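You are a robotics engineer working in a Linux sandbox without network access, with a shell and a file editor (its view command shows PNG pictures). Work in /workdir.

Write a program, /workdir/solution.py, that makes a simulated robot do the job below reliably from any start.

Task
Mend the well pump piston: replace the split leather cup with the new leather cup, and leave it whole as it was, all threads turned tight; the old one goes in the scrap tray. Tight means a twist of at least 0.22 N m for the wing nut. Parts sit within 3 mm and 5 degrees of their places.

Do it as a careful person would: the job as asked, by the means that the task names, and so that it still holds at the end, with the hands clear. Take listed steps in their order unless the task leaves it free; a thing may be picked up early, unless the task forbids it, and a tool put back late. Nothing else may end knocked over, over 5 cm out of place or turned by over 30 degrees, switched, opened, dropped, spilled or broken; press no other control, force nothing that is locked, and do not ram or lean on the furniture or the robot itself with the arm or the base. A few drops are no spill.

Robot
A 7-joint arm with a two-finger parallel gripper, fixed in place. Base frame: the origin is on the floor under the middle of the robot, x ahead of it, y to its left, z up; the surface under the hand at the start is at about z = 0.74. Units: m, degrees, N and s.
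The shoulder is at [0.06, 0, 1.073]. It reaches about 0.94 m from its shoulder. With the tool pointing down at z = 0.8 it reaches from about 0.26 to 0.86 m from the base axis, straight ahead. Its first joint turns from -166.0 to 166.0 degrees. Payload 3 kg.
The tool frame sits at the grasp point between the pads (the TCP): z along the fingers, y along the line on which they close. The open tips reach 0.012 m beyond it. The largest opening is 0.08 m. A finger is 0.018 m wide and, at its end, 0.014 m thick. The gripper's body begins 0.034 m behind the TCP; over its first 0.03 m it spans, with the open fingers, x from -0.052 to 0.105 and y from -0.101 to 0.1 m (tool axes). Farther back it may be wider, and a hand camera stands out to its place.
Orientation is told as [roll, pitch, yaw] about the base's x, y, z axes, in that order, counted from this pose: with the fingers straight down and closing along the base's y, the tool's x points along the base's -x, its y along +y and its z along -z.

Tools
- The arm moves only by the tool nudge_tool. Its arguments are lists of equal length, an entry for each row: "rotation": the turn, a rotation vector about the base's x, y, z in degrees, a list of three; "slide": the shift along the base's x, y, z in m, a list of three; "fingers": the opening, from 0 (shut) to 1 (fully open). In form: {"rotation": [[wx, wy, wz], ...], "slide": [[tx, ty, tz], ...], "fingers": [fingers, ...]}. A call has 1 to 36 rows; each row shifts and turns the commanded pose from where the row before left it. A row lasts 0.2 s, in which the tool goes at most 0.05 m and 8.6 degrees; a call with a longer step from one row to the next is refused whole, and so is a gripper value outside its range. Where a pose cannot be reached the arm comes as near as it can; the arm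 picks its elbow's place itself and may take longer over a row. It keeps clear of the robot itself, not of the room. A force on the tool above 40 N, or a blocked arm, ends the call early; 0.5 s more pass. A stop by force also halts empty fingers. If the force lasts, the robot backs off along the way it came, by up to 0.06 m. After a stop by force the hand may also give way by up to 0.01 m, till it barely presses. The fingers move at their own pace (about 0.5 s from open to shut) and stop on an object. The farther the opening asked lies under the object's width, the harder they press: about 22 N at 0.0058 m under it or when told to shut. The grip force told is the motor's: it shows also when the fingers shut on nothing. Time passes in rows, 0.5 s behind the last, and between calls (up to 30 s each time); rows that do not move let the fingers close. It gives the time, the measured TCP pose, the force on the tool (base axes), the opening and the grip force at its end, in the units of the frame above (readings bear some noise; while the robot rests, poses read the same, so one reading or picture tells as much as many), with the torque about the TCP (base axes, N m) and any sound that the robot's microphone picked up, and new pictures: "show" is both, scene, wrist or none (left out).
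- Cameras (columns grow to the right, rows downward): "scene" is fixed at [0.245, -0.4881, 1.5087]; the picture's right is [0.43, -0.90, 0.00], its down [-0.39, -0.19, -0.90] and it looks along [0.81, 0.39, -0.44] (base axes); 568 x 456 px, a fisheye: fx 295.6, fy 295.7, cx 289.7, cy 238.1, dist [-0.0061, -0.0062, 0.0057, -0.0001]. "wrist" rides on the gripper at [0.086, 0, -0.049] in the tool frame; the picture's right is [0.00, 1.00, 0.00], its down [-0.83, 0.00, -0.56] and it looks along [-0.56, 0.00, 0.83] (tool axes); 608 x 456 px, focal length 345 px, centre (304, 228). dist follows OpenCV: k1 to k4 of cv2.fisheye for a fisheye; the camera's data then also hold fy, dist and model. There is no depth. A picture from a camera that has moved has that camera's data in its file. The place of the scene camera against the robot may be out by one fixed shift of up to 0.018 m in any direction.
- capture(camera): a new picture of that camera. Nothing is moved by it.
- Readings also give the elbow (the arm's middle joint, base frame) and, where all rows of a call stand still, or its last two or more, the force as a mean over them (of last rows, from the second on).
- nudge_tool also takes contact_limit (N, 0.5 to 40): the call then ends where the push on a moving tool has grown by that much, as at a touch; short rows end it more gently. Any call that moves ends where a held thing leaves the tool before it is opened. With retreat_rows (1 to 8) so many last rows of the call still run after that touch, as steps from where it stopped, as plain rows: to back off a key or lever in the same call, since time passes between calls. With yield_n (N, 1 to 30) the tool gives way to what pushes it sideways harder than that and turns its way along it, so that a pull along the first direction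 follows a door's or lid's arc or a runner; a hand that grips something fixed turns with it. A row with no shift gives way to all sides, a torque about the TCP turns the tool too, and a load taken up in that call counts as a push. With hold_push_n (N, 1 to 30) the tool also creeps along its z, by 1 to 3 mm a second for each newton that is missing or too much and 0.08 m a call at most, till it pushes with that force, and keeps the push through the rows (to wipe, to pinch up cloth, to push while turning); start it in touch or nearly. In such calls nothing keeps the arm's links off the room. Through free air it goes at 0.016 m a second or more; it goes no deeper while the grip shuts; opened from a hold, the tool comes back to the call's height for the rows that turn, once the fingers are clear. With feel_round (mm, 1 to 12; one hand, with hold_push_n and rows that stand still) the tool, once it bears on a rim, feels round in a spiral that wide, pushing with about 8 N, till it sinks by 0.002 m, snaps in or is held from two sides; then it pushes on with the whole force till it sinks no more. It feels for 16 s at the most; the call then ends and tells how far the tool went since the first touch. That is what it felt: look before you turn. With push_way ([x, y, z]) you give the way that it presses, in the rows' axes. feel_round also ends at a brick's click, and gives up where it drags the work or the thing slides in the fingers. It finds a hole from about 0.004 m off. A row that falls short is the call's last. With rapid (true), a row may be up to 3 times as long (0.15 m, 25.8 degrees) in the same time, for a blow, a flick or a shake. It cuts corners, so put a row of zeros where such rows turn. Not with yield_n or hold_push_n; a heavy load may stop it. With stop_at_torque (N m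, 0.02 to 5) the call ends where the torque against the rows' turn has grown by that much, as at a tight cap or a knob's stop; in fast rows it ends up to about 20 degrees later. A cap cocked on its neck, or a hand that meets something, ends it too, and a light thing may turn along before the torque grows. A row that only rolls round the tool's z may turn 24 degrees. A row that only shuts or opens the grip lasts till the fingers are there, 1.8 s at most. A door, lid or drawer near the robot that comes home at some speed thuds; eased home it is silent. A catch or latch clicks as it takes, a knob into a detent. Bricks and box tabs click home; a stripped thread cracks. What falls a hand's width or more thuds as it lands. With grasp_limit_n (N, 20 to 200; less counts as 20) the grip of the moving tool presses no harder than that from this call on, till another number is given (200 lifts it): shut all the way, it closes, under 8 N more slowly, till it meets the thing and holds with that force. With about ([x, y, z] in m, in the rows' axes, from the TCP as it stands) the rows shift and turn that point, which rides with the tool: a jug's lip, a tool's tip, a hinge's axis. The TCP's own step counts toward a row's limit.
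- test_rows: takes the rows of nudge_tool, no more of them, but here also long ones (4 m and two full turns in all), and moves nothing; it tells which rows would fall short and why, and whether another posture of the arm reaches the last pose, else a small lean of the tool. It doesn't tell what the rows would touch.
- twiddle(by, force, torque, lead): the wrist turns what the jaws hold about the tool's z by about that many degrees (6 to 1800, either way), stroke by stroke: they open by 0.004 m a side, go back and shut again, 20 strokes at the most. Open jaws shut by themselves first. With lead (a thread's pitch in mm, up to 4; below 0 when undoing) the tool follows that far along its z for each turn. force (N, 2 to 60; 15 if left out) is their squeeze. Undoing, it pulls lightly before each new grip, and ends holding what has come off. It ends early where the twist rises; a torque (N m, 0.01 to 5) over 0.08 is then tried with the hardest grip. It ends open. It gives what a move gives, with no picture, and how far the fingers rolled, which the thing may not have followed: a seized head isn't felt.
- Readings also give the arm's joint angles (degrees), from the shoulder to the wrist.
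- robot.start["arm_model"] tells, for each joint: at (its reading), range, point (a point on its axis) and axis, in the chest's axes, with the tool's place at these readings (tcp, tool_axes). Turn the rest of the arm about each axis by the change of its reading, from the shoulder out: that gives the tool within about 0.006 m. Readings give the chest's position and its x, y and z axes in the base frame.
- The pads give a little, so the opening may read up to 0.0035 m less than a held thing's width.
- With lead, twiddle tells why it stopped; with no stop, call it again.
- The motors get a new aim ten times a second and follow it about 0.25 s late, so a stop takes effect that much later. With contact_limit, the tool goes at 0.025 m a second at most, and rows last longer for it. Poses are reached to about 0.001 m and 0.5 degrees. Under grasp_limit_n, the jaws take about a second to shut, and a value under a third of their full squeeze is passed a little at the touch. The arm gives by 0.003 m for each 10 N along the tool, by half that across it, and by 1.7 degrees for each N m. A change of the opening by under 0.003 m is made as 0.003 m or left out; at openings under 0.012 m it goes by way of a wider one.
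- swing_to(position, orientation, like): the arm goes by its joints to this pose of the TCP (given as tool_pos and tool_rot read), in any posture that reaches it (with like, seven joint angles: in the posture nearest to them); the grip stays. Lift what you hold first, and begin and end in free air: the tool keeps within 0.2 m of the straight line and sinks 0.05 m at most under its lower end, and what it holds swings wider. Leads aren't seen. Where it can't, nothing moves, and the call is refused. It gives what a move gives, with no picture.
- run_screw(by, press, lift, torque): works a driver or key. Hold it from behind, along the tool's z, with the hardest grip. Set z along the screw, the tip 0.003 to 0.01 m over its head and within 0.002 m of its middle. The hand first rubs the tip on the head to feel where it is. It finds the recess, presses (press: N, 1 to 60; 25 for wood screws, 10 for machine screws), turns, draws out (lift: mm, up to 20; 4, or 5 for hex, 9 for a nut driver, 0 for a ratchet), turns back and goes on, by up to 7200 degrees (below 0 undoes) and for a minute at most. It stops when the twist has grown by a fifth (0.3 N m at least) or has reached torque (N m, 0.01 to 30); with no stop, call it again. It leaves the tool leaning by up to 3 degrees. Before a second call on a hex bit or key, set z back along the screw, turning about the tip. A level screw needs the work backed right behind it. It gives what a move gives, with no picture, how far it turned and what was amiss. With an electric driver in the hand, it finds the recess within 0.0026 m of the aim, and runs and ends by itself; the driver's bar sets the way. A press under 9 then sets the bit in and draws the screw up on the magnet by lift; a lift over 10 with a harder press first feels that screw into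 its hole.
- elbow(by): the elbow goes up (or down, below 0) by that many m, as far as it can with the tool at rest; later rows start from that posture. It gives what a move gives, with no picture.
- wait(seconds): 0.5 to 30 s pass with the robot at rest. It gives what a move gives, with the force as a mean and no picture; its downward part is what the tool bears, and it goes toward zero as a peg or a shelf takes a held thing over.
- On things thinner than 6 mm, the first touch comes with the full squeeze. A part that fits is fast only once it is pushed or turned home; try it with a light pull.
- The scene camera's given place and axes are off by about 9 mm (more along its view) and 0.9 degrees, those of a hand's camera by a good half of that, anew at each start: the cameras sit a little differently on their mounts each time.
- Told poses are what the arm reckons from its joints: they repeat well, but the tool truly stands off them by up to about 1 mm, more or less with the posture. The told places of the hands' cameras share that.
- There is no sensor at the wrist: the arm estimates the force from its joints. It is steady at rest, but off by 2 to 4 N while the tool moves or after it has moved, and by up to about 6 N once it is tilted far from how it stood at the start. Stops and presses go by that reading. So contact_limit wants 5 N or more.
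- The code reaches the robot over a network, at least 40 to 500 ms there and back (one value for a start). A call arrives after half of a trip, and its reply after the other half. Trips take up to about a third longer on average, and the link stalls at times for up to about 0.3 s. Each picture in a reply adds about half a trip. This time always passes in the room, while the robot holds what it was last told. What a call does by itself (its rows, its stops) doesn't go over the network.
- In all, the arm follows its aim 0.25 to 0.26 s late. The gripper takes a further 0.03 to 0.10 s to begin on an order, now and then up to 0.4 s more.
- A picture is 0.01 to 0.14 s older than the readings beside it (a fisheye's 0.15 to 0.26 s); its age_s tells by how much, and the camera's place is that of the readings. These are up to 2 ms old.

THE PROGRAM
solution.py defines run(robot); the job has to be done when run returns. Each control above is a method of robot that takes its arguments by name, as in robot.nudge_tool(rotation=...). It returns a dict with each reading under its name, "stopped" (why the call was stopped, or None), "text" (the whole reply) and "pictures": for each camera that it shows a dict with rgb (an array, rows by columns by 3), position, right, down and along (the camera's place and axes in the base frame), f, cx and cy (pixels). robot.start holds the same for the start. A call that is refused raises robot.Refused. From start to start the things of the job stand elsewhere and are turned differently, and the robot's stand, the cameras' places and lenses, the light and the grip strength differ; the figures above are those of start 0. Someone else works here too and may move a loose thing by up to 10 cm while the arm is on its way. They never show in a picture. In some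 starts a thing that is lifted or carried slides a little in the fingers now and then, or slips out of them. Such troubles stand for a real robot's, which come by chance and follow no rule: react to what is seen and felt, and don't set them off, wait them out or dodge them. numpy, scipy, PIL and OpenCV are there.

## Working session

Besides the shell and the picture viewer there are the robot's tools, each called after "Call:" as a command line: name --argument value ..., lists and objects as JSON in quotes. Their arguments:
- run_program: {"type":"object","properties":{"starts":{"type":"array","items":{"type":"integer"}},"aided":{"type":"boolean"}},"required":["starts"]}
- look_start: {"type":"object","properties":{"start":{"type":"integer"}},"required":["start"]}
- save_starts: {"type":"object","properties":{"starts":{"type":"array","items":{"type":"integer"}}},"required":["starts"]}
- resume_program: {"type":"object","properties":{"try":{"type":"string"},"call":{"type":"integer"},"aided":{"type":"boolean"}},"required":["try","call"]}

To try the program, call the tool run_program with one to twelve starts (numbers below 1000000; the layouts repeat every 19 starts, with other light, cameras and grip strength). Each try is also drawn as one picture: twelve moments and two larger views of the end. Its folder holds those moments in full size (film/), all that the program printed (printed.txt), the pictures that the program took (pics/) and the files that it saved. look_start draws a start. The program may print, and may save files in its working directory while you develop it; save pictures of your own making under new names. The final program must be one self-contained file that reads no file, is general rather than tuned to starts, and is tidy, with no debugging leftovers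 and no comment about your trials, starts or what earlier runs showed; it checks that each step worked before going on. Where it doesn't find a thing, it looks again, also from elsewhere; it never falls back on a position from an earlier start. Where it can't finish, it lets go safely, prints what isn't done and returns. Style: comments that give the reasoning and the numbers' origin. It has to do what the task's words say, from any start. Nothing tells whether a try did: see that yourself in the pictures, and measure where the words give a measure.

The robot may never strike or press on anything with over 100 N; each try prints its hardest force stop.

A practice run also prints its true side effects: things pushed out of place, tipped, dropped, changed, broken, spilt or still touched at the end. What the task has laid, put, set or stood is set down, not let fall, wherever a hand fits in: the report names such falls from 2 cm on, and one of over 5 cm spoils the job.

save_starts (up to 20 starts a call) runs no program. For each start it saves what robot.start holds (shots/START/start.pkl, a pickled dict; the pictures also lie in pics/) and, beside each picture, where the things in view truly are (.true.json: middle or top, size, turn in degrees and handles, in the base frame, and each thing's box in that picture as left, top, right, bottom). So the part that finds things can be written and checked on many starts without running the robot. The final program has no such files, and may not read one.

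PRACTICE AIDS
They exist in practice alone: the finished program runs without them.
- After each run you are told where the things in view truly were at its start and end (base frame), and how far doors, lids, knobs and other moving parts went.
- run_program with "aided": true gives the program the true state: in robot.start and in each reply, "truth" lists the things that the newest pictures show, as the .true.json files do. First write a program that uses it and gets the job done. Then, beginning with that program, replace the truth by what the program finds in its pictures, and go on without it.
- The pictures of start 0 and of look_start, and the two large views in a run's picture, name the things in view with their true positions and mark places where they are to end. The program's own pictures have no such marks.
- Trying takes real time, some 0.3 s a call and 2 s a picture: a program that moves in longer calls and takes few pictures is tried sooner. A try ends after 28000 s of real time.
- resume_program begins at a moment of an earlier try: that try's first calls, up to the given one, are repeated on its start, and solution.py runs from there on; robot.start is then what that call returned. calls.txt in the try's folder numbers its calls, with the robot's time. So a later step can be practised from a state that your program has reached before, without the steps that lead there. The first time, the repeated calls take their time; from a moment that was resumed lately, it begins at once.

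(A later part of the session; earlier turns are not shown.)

```bash
cd /workdir && wc -l src/*.py && cat build.sh && cat src/a_head.py src/b_vision.py
```

```text
   99 src/a_head.py
  219 src/b_vision.py
  121 src/c_arm.py
   71 src/d_bench.py
  602 src/e_job.py
   42 src/z_dev.py
 1154 total
#!/bin/bash
cd /workdir; cat src/a_head.py src/b_vision.py src/c_arm.py src/d_bench.py src/e_job.py > core.py
if [ "$1" = final ]; then cp core.py solution.py; else cat core.py src/z_dev.py > solution.py; fi
python -c "import ast;ast.parse(open('/workdir/solution.py').read())"
"""Replace the split leather cup of the well pump piston.

The piston stands on a bolted stand. On its rod sit, from below: the split cup, a brass spacer,
a second cup, the follower and a wing nut. They are taken off and parked on free table, the
split cup goes into the scrap tray, and the stack is built up again on the new cup.

Everything is found with the wrist camera, which is first calibrated on the piston itself. All
parts are round, so they are recognised and measured by their circular edges. Lengths are in m,
angles in degrees. Sizes of the parts, the stand and the hand were measured in pictures.
"""
from collections import namedtuple

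import cv2
import numpy as np
from scipy.optimize import least_squares
from scipy.spatial.transform import Rotation

UP = np.array([0.0, 0.0, 1.0])
TABLE = 0.74       # as given; the calibration refines it
ROD_TOP = 0.1535   # above the table
THREAD = 0.00175   # pitch of the M12 rod
PAD = 0.003        # the pads' middle lies this far beyond the TCP
OPEN = 0.08        # largest opening

# Hand yaw is counted from the direction in which the arm reaches out. The last joint allows
# about -95 to 185. Wide parts are held with the hand leaning by 45: the rod then passes between
# palm and camera, so they can be lowered all the way. At yaw 120 that posture is far from all
# joint limits.
LEAN, LEAN_YAW = 45, 120
YAW_MIN, YAW_MAX = -90, 180

# A circular edge. sign is +1 where the inside is brighter in that colour channel. Against the blue
# table, red shows the light parts best and blue the dark split cup.
Ring = namedtuple("Ring", "height radius sign channel", defaults=[0])
# radius, height: outline. width: where it is gripped. grip: the pads' height over its foot.
# pitch: the hand's lean. colour: of the face between the first two rings.
Shape = namedtuple("Shape", "radius height width grip pitch colour rings")
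CUP = Shape(0.0285, 0.018, 0.056, 0.0145, LEAN, "warm",
            [Ring(0.018, 0.0284, 1), Ring(0.018, 0.02575, -1), Ring(0.004, 0.0064, -1)])
SPLIT_CUP = Shape(0.0285, 0.018, 0.056, 0.0145, LEAN, "dark",
                  [Ring(0.018, 0.0284, -1, 2), Ring(0.018, 0.02575, -1), Ring(0.004, 0.0064, 1, 2)])
SPACER = Shape(0.0235, 0.036, 0.0468, 0.032, LEAN, "warm", [Ring(0.036, 0.0228, 1), Ring(0.036, 0.0069, -1)])
FOLLOWER = Shape(0.0235, 0.026, 0.0264, 0.025, 0, "grey",
                 [Ring(0.026, 0.0064, -1), Ring(0.026, 0.0124, 1), Ring(0.0055, 0.0232, 1)])
NUT = Shape(0.027, 0.0255, 0.0232, 0.012, 0, "warm", [Ring(0.0144, 0.00625, -1), Ring(0.0144, 0.0101, 1)])
# The whole piston from above: the upper cup's rim, the nut's bore and the rod's end.
PISTON_RINGS = [Ring(0.128, 0.02845, 1), Ring(0.128, 0.02575, -1), Ring(0.1544, 0.00624, -1), Ring(0.1536, 0.005, 1)]
TRAY_SIZE, TRAY_HEIGHT, TRAY_FLOOR = np.array([0.13, 0.11]), 0.025, 0.004


class GiveUp(Exception):
    """The job cannot be finished."""


class Retry(Exception):
    """A step went wrong in a way that a fresh look and a fresh grip may mend."""


class Dropped(Retry):
    """The held part has left the fingers."""


def heading(degrees):
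    return np.array([np.cos(np.radians(degrees)), np.sin(np.radians(degrees)), 0.0])


def azimuth(point):
    return np.degrees(np.arctan2(point[1], point[0]))


def apart(a, b):
    """Distance in the table's plane."""
    return np.linalg.norm((np.asarray(a) - b)[..., :2], axis=-1)


def spin(rotvec):
    return Rotation.from_rotvec(rotvec).as_matrix()


def attitude(yaw, pitch, roll=0.0):
    """The tool's axes as columns. With a pitch above 0 the camera is on top."""
    return Rotation.from_euler("xyz", [roll, pitch, yaw], degrees=True).as_matrix() * [-1, 1, -1]


def grid(centre, half, step):
    """A level square of points; rows go along y, columns along x."""
    t = np.arange(-round(half / step), round(half / step) + 1) * step
    x, y = np.meshgrid(t, t)
    return centre + np.dstack([x, y, 0 * x])


def circle(axis, count):
    """Unit vectors all round an axis."""
    e = np.cross(axis, [0.8, 0.53, 0.28])
    e /= np.linalg.norm(e)
    a = np.linspace(0, 2 * np.pi, count, endpoint=False)
    return np.outer(np.cos(a), e) + np.outer(np.sin(a), np.cross(axis, e))


# ---------------------------------------------------------------------------------- pictures

class View:
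    """A wrist picture with the camera's place and the pixels sorted by colour."""

    def __init__(self, reply, mount):
        pic = reply["pictures"]["wrist"]
        rgb = np.asarray(pic["rgb"], np.float32)
        self.f, self.c = pic["f"], np.array([pic["cx"], pic["cy"]])
        self.told_pos = np.array(pic["position"], float)
        self.told_rot = Rotation.from_matrix(np.array([pic["right"], pic["down"], pic["along"]]).T).as_matrix()
        self.remount(mount)
        self.channels = cv2.split(cv2.GaussianBlur(rgb, (0, 0), 0.7))
        # Colour ratios are counted from the table's, the bluest thing in sight. That removes
        # the camera's cast. White then has warmth 0.6, leather 1.3 and brass 1.6.
        r, g, b = cv2.split(np.log(cv2.GaussianBlur(rgb, (0, 0), 1.0) + 6))
        warmth, tint = r - b, g - (r + b) / 2
        blue = warmth < np.percentile(warmth, 5) + 0.15
        warmth, tint, light = (c - np.median(c[blue]) for c in (warmth, tint, g))
        self.yellow = warmth / 2 + tint
        self.masks = {
            "table": (warmth < 0.28) & (np.abs(tint) < 0.08),
            "green": (warmth < 0.8) & (tint > 0.1) & (light < 0),
            "red": (warmth > 0.8) & (tint < -0.19),
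            "warm": (warmth > 0.95) & (tint > -0.14),
            "grey": (warmth > 0.15) & (warmth < 0.9) & (np.abs(tint) < 0.1),
            "dark": (warmth > 0.4) & (np.abs(tint) < 0.14) & (light < -0.2),
            "white": (np.abs(warmth - 0.62) < 0.25) & (np.abs(tint) < 0.07) & (light > 0),
        }

    def remount(self, mount):
        """Correct the told camera by a shift and a turn in its own axes."""
        self.pos = self.told_pos + self.told_rot @ mount[:3]
        self.rot = self.told_rot @ spin(mount[3:6])

    def project(self, points):
        q = (points - self.pos) @ self.rot
        return self.c + self.f * q[..., :2] / np.maximum(q[..., 2:], 1e-3)

    def shows(self, points):
        return (np.abs(self.project(points) - self.c) < self.c - 4).all(-1)

    def across(self, point):
        """Two unit vectors square to the line of sight to a point: the ways in which it is seen to move."""
        return circle((point - self.pos) / np.linalg.norm(point - self.pos), 4)[:2]

    def on_plane(self, pixels, point, normal=UP):
        rays = np.concatenate([(pixels - self.c) / self.f, np.ones(pixels.shape[:-1] + (1,))], -1) @ self.rot.T
        return self.pos + rays * ((point - self.pos) @ normal / (rays @ normal))[..., None]

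    def sample(self, image, points):
        pixels = self.project(points).astype(np.float32).reshape(len(points), -1, 2)
        values = cv2.remap(image, pixels, None, cv2.INTER_LINEAR, borderMode=cv2.BORDER_REPLICATE)
        return values.reshape(points.shape[:-1])

    def has(self, colour, points):
        """Whether each point is in the picture and looks that colour."""
        return (self.sample(self.masks[colour].astype(np.float32), points) > 0.5) & self.shows(points)

    def blobs(self, mask, least):
        """Outlines of the mask's patches of at least so many pixels, specks and threads removed."""
        mask = cv2.morphologyEx(mask.astype(np.uint8), cv2.MORPH_OPEN, np.ones((3, 3), np.uint8))
        outlines, _ = cv2.findContours(mask, cv2.RETR_EXTERNAL, cv2.CHAIN_APPROX_NONE)
        return [o[:, 0] for o in outlines if cv2.contourArea(o) >= least]

    def table_share(self, outline):
        """How much of the band around an outline is table."""
        inside = cv2.fillPoly(np.zeros(self.yellow.shape, np.uint8), [cv2.convexHull(outline)], 1)
        away = cv2.distanceTransform(1 - inside, cv2.DIST_L2, 3)
        band = (away > 4) & (away < 10)
        return self.masks["table"][band].mean() if band.any() else 0.0


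def ring_scores(view, rings, foot, half):
    """For each place near foot: how well an upright part's rings lie on edges (1 at best)."""
    step = max(0.0004, np.linalg.norm(view.pos - foot - rings[0][0] * UP) / view.f)
    pad = int(0.031 / step) + 1
    x, y, _ = grid(np.zeros(3), pad * step, step).transpose(2, 0, 1)
    r = np.hypot(x, y) + 1e-9
    places = grid(foot, half + pad * step, step)
    total = 0
    for height, radius, sign, channel in rings:
        points = places + height * UP
        level = cv2.GaussianBlur(view.sample(view.channels[channel], points), (0, 0), 0.7)
        gy, gx = np.gradient(np.log(level + 10))
        # Only an edge's direction counts, so light and contrast do not matter; 0.03 mutes grain.
        weight = view.shows(points) / (np.hypot(gx, gy) + 0.03)
        band = np.exp(-0.5 * ((r - radius) / (0.7 * step)) ** 2)
        band *= -sign / band.sum()
        total = total + cv2.filter2D(gx * weight, -1, band * x / r) + cv2.filter2D(gy * weight, -1, band * y / r)
    return places[pad:-pad, pad:-pad], total[pad:-pad, pad:-pad] / len(rings)


def best_match(view, rings, foot, half):
    places, scores = ring_scores(view, rings, foot, half)
    return scores.max(), places.reshape(-1, 3)[scores.argmax()]


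def ring_edges(view, ring, foot, axis, reach):
    """The pixels of the sharpest edge within reach of a ring, on each of 72 spokes."""
    centre, radius = foot + ring.height * axis, ring.radius
    spokes, t = circle(axis, 72), np.linspace(-reach, reach, 25)
    points = centre + spokes[:, None] * (radius + t)[:, None]
    pixels_per_step = np.linalg.norm(view.project(points[:, -1]) - view.project(points[:, 0]), axis=1) / 24
    level = cv2.GaussianBlur(view.sample(view.channels[ring.channel], points), (7, 1), 1.2)
    slope = -ring.sign * np.gradient(level, axis=1) / pixels_per_step[:, None]
    i, k = np.arange(72), slope[:, 1:-1].argmax(1) + 1
    before, peak, after = slope[i, k - 1], slope[i, k], slope[i, k + 1]
    good = (peak >= np.maximum(before, after)) & (peak > 0.025 * (level[i, k] + 20)) & view.shows(points[:, 12])
    at = t[k] + (t[1] - t[0]) * (after - before) / np.maximum(4 * peak - 2 * before - 2 * after, 1e-6)
    return view.project(centre + spokes * (radius + at)[:, None])[good]


def ring_misfit(view, pixels, centre, axis, radius):
    """Distances in pixels from edge pixels to a circle's picture."""
    spokes = view.on_plane(pixels, centre, axis) - centre
    nearest = centre + spokes * (radius / np.linalg.norm(spokes, axis=1))[:, None]
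    on_circle = view.project(nearest)
    along, off = view.project(nearest + 0.01 * np.cross(axis, spokes)) - on_circle, pixels - on_circle
    return (off[:, 0] * along[:, 1] - off[:, 1] * along[:, 0]) / np.linalg.norm(along, axis=1)


def robust_fit(misfit, guess):
    """Least squares in which edges more than about half a pixel off count for little."""
    return least_squares(misfit, guess, x_scale=0.001, loss="cauchy", f_scale=0.5).x


def fit_part(view, rings, foot, axis, shifts, hinges=()):
    """Refine a part's pose, free to move along shifts and to tip about hinges.

    Returns its foot, its axis and the share of its visible rings that lies on edges."""
    shifts, hinges = np.reshape(shifts, (-1, 3)), np.reshape(hinges, (-1, 3))
    pivot, n = foot + rings[0][0] * axis, len(shifts)

    def pose(x):
        tipped = spin(x[n:] @ hinges / 0.02) @ axis  # scaled like a shift 2 cm from the pivot
        return pivot + x[:n] @ shifts - rings[0][0] * tipped, tipped

    def misfit(x):
        p, a = pose(x)
        return np.concatenate([ring_misfit(view, e, p + h * a, a, r) for e, (h, r, *_) in zip(edges, rings)]
                              + [x / 0.005])

    x = np.zeros(n + len(hinges))
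    for reach in (0.0015, 0.0008):
        p, a = pose(x)
        edges = [ring_edges(view, ring, p, a, reach) for ring in rings]
        x = robust_fit(misfit, x)
    p, a = pose(x)
    visible = sum(view.shows(p + h * a + r * circle(a, 72)).sum() for h, r, *_ in rings)
    return p, a, (np.abs(misfit(x)[:-len(x)]) < 0.8).sum() / max(visible, 36)


def calibrate(views, guess):
    """Fit the camera's mount and the piston's foot to views of the piston from all sides.

    Returns both and the median misfit in pixels."""
    def matches(depth):
        for view in views:
            view.remount(np.array([0, 0, depth, 0, 0, 0]))
        return [best_match(view, PISTON_RINGS, guess, 0.03) for view in views]

    # The mount errs most along the view, which changes the rings' size: try that first.
    depth = max(np.arange(-0.028, 0.03, 0.004), key=lambda d: sum(score for score, _ in matches(d)))
    feet = [foot for _, foot in matches(depth)]
    # Unknown: mount (6), foot (3), and a little play in each ring's height and radius.
    n = len(PISTON_RINGS)
    prior = np.r_[np.zeros(6), guess, np.zeros(2 * n)]
    spread = np.r_[[0.01] * 3, [0.02] * 3, 1, 1, 0.01, [0.0002] * 2 * n]

    def misfit(x):
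        parts = []
        for view, seen in zip(views, edges):
            view.remount(x)
            parts += [ring_misfit(view, e, x[6:9] + (h + dh) * UP, UP, r + dr)
                      for e, (h, r, *_), dh, dr in zip(seen, PISTON_RINGS, x[9:9 + n], x[9 + n:])]
        return np.concatenate(parts + [(x - prior) / spread])

    x = prior.copy()
    x[2] = depth
    for reach in (0.0015, 0.001, 0.0008):
        edges = [[ring_edges(view, ring, foot, UP, reach) for ring in PISTON_RINGS]
                 for view, foot in zip(views, feet)]
        x = robust_fit(misfit, least_squares(misfit, x, x_scale=0.001).x)
        error = np.median(np.abs(misfit(x)))
        feet = [x[6:9]] * len(views)
    return x[:6], x[6:9], error


def wing_yaw(view, foot):
    """The direction of the nut's wings: where points inside them look most like brass."""
    yaws = np.arange(180)
    out = heading(0) * np.cos(np.radians(yaws))[:, None] + heading(90) * np.sin(np.radians(yaws))[:, None]
    points = np.stack([foot + side * r * out + h * UP for side in (-1, 1)
                       for r, h in ((0.016, 0.015), (0.019, 0.019), (0.022, 0.021), (0.024, 0.02))], 1)
    brass = (np.clip(view.sample(view.yellow, points), 0.5, 1.0) * view.shows(points)).mean(1)
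    brass = np.maximum(brass - (0.75 * brass.max() + 0.25 * np.median(brass)), 0)
    return np.degrees(np.angle(brass @ np.exp(2j * np.radians(yaws)))) / 2


def find_stands(view):
    """Where the stand may be: green patches on the table (those on the leaflet lie in white)."""
    shares = [(view.table_share(o), o) for o in view.blobs(view.masks["green"], 60)]
    return [view.on_plane(o.mean(0), TABLE * UP)
            for share, o in sorted(shares, key=lambda s: -s[0] * len(s[1])) if share > 0.4]


def find_tray(view, table):
    """The red tray as (misfit of its size, middle, yaw of its long side), or None."""
    found = []
    for outline in view.blobs(view.masks["red"], 600):
        corners = view.on_plane(outline.astype(float), (table + 0.7 * TRAY_HEIGHT) * UP)
        middle, size, yaw = cv2.minAreaRect(corners[:, :2].astype(np.float32))
        misfit = np.abs(np.sort(size)[::-1] - TRAY_SIZE).max()
        if misfit < 0.015 and view.table_share(outline) > 0.25:
            found.append((misfit, np.array([*middle, table]), yaw + 90 * (size[1] > size[0])))
    return min(found, key=lambda f: f[0], default=None)
```

```bash
cd /workdir && cat src/c_arm.py src/d_bench.py src/z_dev.py ed.py dev.py
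```

```text
# --------------------------------------------------------------------------------------- arm

def hand_points(gap):
    """Points on the hand in the tool frame, with the fingers that far apart."""
    boxes = [((-0.022, 0.022), (-0.102, 0.102), (-0.055, -0.034), 0.007),  # palm
             ((-0.032, 0.032), (-0.102, 0.102), (-0.1, -0.055), 0.012),
             ((-0.052, -0.028), (-0.018, 0.018), (-0.082, -0.04), 0.006),  # box on its back
             ((0.07, 0.108), (-0.018, 0.018), (-0.085, -0.042), 0.008),    # camera
             ((0.03, 0.07), (-0.01, 0.01), (-0.09, -0.07), 0.01),          # its stalk
             ((-0.05, 0.05), (-0.05, 0.05), (-0.26, -0.1), 0.02)]          # wrist
    for s in (-1, 1):
        boxes += [((-0.009, 0.009), (s * gap / 2, s * (gap / 2 + 0.015)), (-0.008, 0.012), 0.005),
                  ((-0.011, 0.011), (s * gap / 2, s * (gap / 2 + 0.026)), (-0.034, -0.008), 0.006)]
    return np.vstack([np.stack(np.meshgrid(*[np.linspace(a, b, int(abs(b - a) / step) + 2) for a, b in spans]),
                               -1).reshape(-1, 3) for *spans, step in boxes])


class Arm:
    """Turns poses, given as (position, yaw, pitch), into rows."""

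    def __init__(self, robot):
        self.robot, self.reply = robot, robot.start
        self.opening = OPEN
        self.width = None  # of the held part

    @property
    def pos(self):
        return np.array(self.reply["tool_pos"], float)

    @property
    def rot(self):
        roll, pitch, yaw = self.reply["tool_rot"]
        return attitude(yaw, pitch, roll)

    @property
    def pose(self):
        """The measured pose. The last joint tells on which turn the yaw is."""
        y, z = self.rot[:, 1], self.rot[:, 2]
        about = azimuth(self.pos) - self.reply["joint angles"][6]
        yaw = about + (azimuth(y) - 90 - about + 180) % 360 - 180
        return self.pos, yaw, np.degrees(np.arctan2(-z @ heading(yaw), -z[2]))

    @property
    def gap(self):
        return self.reply["finger_gap"]

    @property
    def twist(self):
        """Torque on the tool about the vertical; above 0 when tightening."""
        return self.reply["moment"][2]

    def rows(self, steps):
        return dict(slide=[[float(v) for v in s] for s, _ in steps],
                    rotation=[[float(v) for v in w] for _, w in steps],
                    fingers=[float(self.opening / OPEN)] * len(steps))

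    def send(self, steps, rest=1, picture=False, **options):
        """Run (slide, turn) steps and then some still rows. Returns False if they were cut short."""
        steps = list(steps) + [(np.zeros(3), np.zeros(3))] * rest
        for i in range(0, len(steps), 36):
            show = "wrist" if picture and i + 36 >= len(steps) else "none"
            self.reply = self.robot.nudge_tool(**self.rows(steps[i:i + 36]), show=show, **options)
            if self.width and self.gap < self.width - 0.005:
                raise Dropped("it slipped out of the fingers")
            if self.reply["stopped"]:
                return False
        return True

    def steps(self, poses):
        """The steps from the measured pose through these poses."""
        places = [self.pos] + [p for p, _, _ in poses]
        turns = [self.rot] + [attitude(yaw, pitch) for _, yaw, pitch in poses]
        return [(q - p, Rotation.from_matrix(b @ a.T).as_rotvec(degrees=True))
                for p, q, a, b in zip(places, places[1:], turns, turns[1:])]

    def follow(self, poses, **options):
        rows = []
        for slide, turn in self.steps(poses):
            n = int(max(np.linalg.norm(slide) / 0.03, np.linalg.norm(turn) / 8)) + 1
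            rows += [(slide / n, turn / n)] * n
        return self.send(rows, **options)

    def reaches(self, poses):
        poses = poses[::-1][::len(poses) // 36 + 1][::-1]
        return "every row is in reach" in self.robot.test_rows(**self.rows(self.steps(poses)))["text"]

    def settle(self, pos, yaw, pitch):
        """Take out what the joints' friction leaves of a move."""
        for _ in range(4):
            slide, turn = self.steps([(pos, yaw, pitch)])[0]
            if np.linalg.norm(slide) < 0.0005 and np.linalg.norm(turn) < 0.5:
                return
            self.follow([(pos, yaw, pitch)])

    def rise(self, by, **options):
        n = int(abs(by) / 0.02) + 1
        return self.send([(by / n * UP, np.zeros(3))] * n, **options)

    def touch(self, by, force=7):
        """Go up or down slowly. Returns whether something stopped the hand. The force
        reading errs by up to 4 N, hence 7 N."""
        n = min(int(abs(by) / 0.003) + 1, 35)
        return not self.send([(by / n * UP, np.zeros(3))] * n, contact_limit=force)

    def screw(self, degrees, per_row, **options):
        """Turn about the vertical and follow the right-hand thread."""
        n = max(1, int(np.ceil(abs(degrees) / per_row)))
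        return self.send([(degrees / 360 * THREAD / n * UP, degrees / n * UP)] * n, rest=0, **options)

    def fingers(self, opening, picture=False):
        self.opening, self.width = min(opening, OPEN), None
        self.send([], rest=4, picture=picture)

    def grip(self, width, picture=False):
        """Shut with full force. Returns whether something of this width is held."""
        self.fingers(0.0, picture)
        if abs(self.gap - width) < 0.002:
            self.width = width
        return self.width is not None


# ------------------------------------------------------------------------------------- bench

class Bench:
    """A map of the table around the piston: where it is free, and how high things stand."""
    CELL, HALF = 0.0025, 0.6

    def __init__(self, piston, views):
        self.piston = piston
        self.points = grid(piston, self.HALF, self.CELL)
        self.free = np.zeros(self.points.shape[:2], bool)
        card, green = np.zeros_like(self.free), 0
        for view in views:
            steep = apart(self.points, view.pos) < 1.4 * (view.pos[2] - piston[2])
            self.free |= view.has("table", self.points) & steep
            card |= view.has("card", self.points) & steep
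            green = green + view.has("green", self.points + 0.008 * UP)
        self.fixed = np.zeros(self.free.shape, np.float32)
        self.add_leaflet(card & ~self.free)
        self.add_stand(green)

    def cells(self, points):
        ij = np.rint((points - self.points[0, 0])[..., 1::-1] / self.CELL).astype(int)
        return tuple(np.moveaxis(np.clip(ij, 0, len(self.free) - 1), -1, 0))

    def box(self, middle, yaw, size):
        d = self.points - middle
        return (np.abs(d @ heading(yaw)) < size[0] / 2) & (np.abs(d @ heading(yaw + 90)) < size[1] / 2)

    def add_leaflet(self, card):
        """The leaflet is a tent of card, 0.27 high, whose face rises by 2.7 in 1 from its foot."""
        card = cv2.morphologyEx(card.astype(np.uint8), cv2.MORPH_OPEN, np.ones((9, 9), np.uint8)) > 0
        card &= (apart(self.points, 0) > 0.4) & (apart(self.points, self.piston) > 0.06)
        self.leaflet = card
        if card.any():
            d = self.points[card] - self.piston
            nearest = d[apart(d, 0) < apart(d, 0).min() + 0.03].mean(0)
            behind = d @ nearest / np.linalg.norm(nearest)
            self.fixed[card] = np.clip(3 * (behind - behind.min()) + 0.01, 0, 0.27)

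    def add_stand(self, green):
        """Plate with bolts, clamp block, and the piston's cage with the seat on top."""
        yaw = max(range(0, 180, 2), key=lambda a: green[self.box(self.piston, a, (0.119, 0.056))].mean())
        self.raise_to(self.fixed, self.box(self.piston, yaw, (0.119, 0.056)), 0.008)
        self.raise_to(self.fixed, self.box(self.piston, yaw, (0.104, 0.02)), 0.015)
        self.raise_to(self.fixed, self.box(self.piston, yaw, (0.056, 0.042)), 0.033)
        self.raise_to(self.fixed, apart(self.points, self.piston) < 0.024, 0.071)
        self.raise_to(self.fixed, apart(self.points, self.piston) < 0.007, ROD_TOP)

    @staticmethod
    def raise_to(relief, where, height):
        relief[where] = np.maximum(relief[where], height)

    def relief(self, tray, posts):
        """Heights over the table, with the tray's walls and with (middle, radius, height) posts."""
        relief = self.fixed.copy()
        if tray:
            self.raise_to(relief, self.box(*tray, TRAY_SIZE) & ~self.box(*tray, TRAY_SIZE - 0.008), TRAY_HEIGHT)
        for middle, radius, height in posts:
            self.raise_to(relief, apart(self.points, middle) < radius, height)
        return relief

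    def grown(self, relief, margin):
        n = 2 * int(round(margin / self.CELL)) + 1
        return cv2.dilate(relief, cv2.getStructuringElement(cv2.MORPH_ELLIPSE, (n, n)))

    def shortfall(self, relief, points):
        """How much higher the points must be to pass over whatever stands on the table."""
        heights = relief[self.cells(points)]
        return np.max((self.piston[2] + heights - points[:, 2])[heights > 0], initial=-1.0)




# ---- development wrapper
import pickle as _pk
_N={'wing nut':'wing nut','follower':'piston follower','upper cup':'leather cup','new cup':'leather cup','spacer':'brass spacer','split cup':'split leather cup'}
def _fmt(x):
    if isinstance(x,np.ndarray): return str(np.round(x,4 if np.abs(x).max()<1 and np.abs(x).max()>0.4 else 1).tolist())
    if isinstance(x,(float,np.floating)): return '%.4g'%round(float(x),4)
    return str(x)
_log=open('log.txt','w'); _calls=[0]
def _trace(self,tag,part,*a):
    t=''
    c=[x for x in self.arm.reply.get('truth') or [] if x['name']==_N[part.name]]
    if c:
        x=min(c,key=lambda x:np.linalg.norm(np.array(x['centre'])-self.arm.pos)); t=' TRUE %s tilt %s yaw %s'%(x['centre'],x.get('tilt'),x.get('yaw'))
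    print('c%d t%.0f'%(_calls[0],self.arm.reply['clock']),tag,part.name,*map(_fmt,a),t,file=_log,flush=True)
Job.trace=_trace
_run=run; _print=print
def print(*a,**k):
    _print(*a,**k)
    if 'file' not in k: _print('c%d >>'%_calls[0],*a,file=_log,flush=True)
class _R:
    def __init__(s,r): s.r=r; s.start=r.start; s.Refused=r.Refused
    def test_rows(s,**k): _calls[0]+=1; return s.r.test_rows(**k)
    def nudge_tool(s,**k):
        _calls[0]+=1; o=s.r.nudge_tool(**k)
        if o['stopped'] and not any(x in k for x in ('contact_limit','stop_at_torque')) or (o['stopped'] and 'left' in str(o['stopped'])): _print('c%d STOP'%_calls[0],str(o['stopped'])[:150],o['tool_pos'],file=_log,flush=True)
        if o.get('pictures'): _pk.dump({q:w for q,w in o.items() if q!='pictures'},open('r%03d.pkl'%_calls[0],'wb'))
        j=_job[0] if _job else None
        if j and j.held and o.get('truth'):
            c=[x for x in o['truth'] if x['name']==_N[j.held.name]]; p=np.array(o['tool_pos'])
            if c:
                x=min(c,key=lambda x:np.linalg.norm(np.array(x['centre'])-p)); R=attitude(o['tool_rot'][2],o['tool_rot'][1],o['tool_rot'][0])
                q=(np.array(x['centre'])-p)@R*1000; key=(j.held.name,id(j.held_foot))
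                if _last.get('k')==key and (np.linalg.norm(q-_last['q'])>2.2 or abs(x['tilt']-_last['t'])>2): _print('c%d SLIDE'%_calls[0],j.held.name,(q-_last['q']).round(1),'tilt',_last['t'],'->',x['tilt'],'z %.3f'%p[2],'gap',o['finger_gap'],list(k)[3:],file=_log,flush=True)
                _last.update(k=key,q=q,t=x['tilt'])
        return o
_job=[]; _last={}; _init=Job.__init__
def _init2(s,r): _init(s,r); _job.append(s)
Job.__init__=_init2
def run(robot):
    _run(_R(robot))
def sub(f,*pairs):
    s=open('/workdir/src/'+f).read()
    for a,b in zip(pairs[::2],pairs[1::2]):
        assert s.count(a)==1,(s.count(a),a)
        s=s.replace(a,b)
    open('/workdir/src/'+f,'w').write(s)
def between(f,start,end,new):
    s=open('/workdir/src/'+f).read(); assert s.count(start)==1,start
    i=s.index(start); j=s.index(end,i+1) if end else len(s)
    open('/workdir/src/'+f,'w').write(s[:i]+new+s[j:])
import glob,json,pickle,cv2,sys,numpy as np
def calls(run): return sorted(int(f.split('/r')[-1][:-4]) for f in glob.glob(f'runs/{run}/r[0-9]*.pkl'))
def load(run,c):
    cs=calls(run); ps=sorted(glob.glob(f'runs/{run}/pics/*_wrist.png'),key=lambda f:int(f.split('/')[-1].split('_')[0]))
    ps=ps[len(ps)-len(cs):]
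    c=max([x for x in cs if x<=c] or cs[:1])
    r=pickle.load(open(f'runs/{run}/r{c:03d}.pkl','rb')); f=ps[cs.index(c)]
    p=json.load(open(f[:-4]+'.json')); p['rgb']=cv2.imread(f)[...,::-1].copy(); r['pictures']={'wrist':p}; r['call']=c
    return r
def montage(ims,cols,out='a.png'):
    ims=list(ims)
    while len(ims)%cols: ims.append(ims[0]*0)
    cv2.imwrite(out,np.vstack([np.hstack(ims[i:i+cols]) for i in range(0,len(ims),cols)]))
if __name__=='__main__':
    cols,sc=int(sys.argv[1]),float(sys.argv[2]); ims=[]
    for a in sys.argv[3:]:
        run,cs=a.split(':')
        for c in cs.split(','):
            r=load(run,int(c)); im=cv2.resize(r['pictures']['wrist']['rgb'][...,::-1],None,fx=sc,fy=sc,interpolation=cv2.INTER_AREA if sc<1 else cv2.INTER_CUBIC)
            cv2.putText(im,f"{run} c{r['call']}",(4,16),0,0.5,(0,255,255),1); ims.append(im)
    montage(ims,cols)
```

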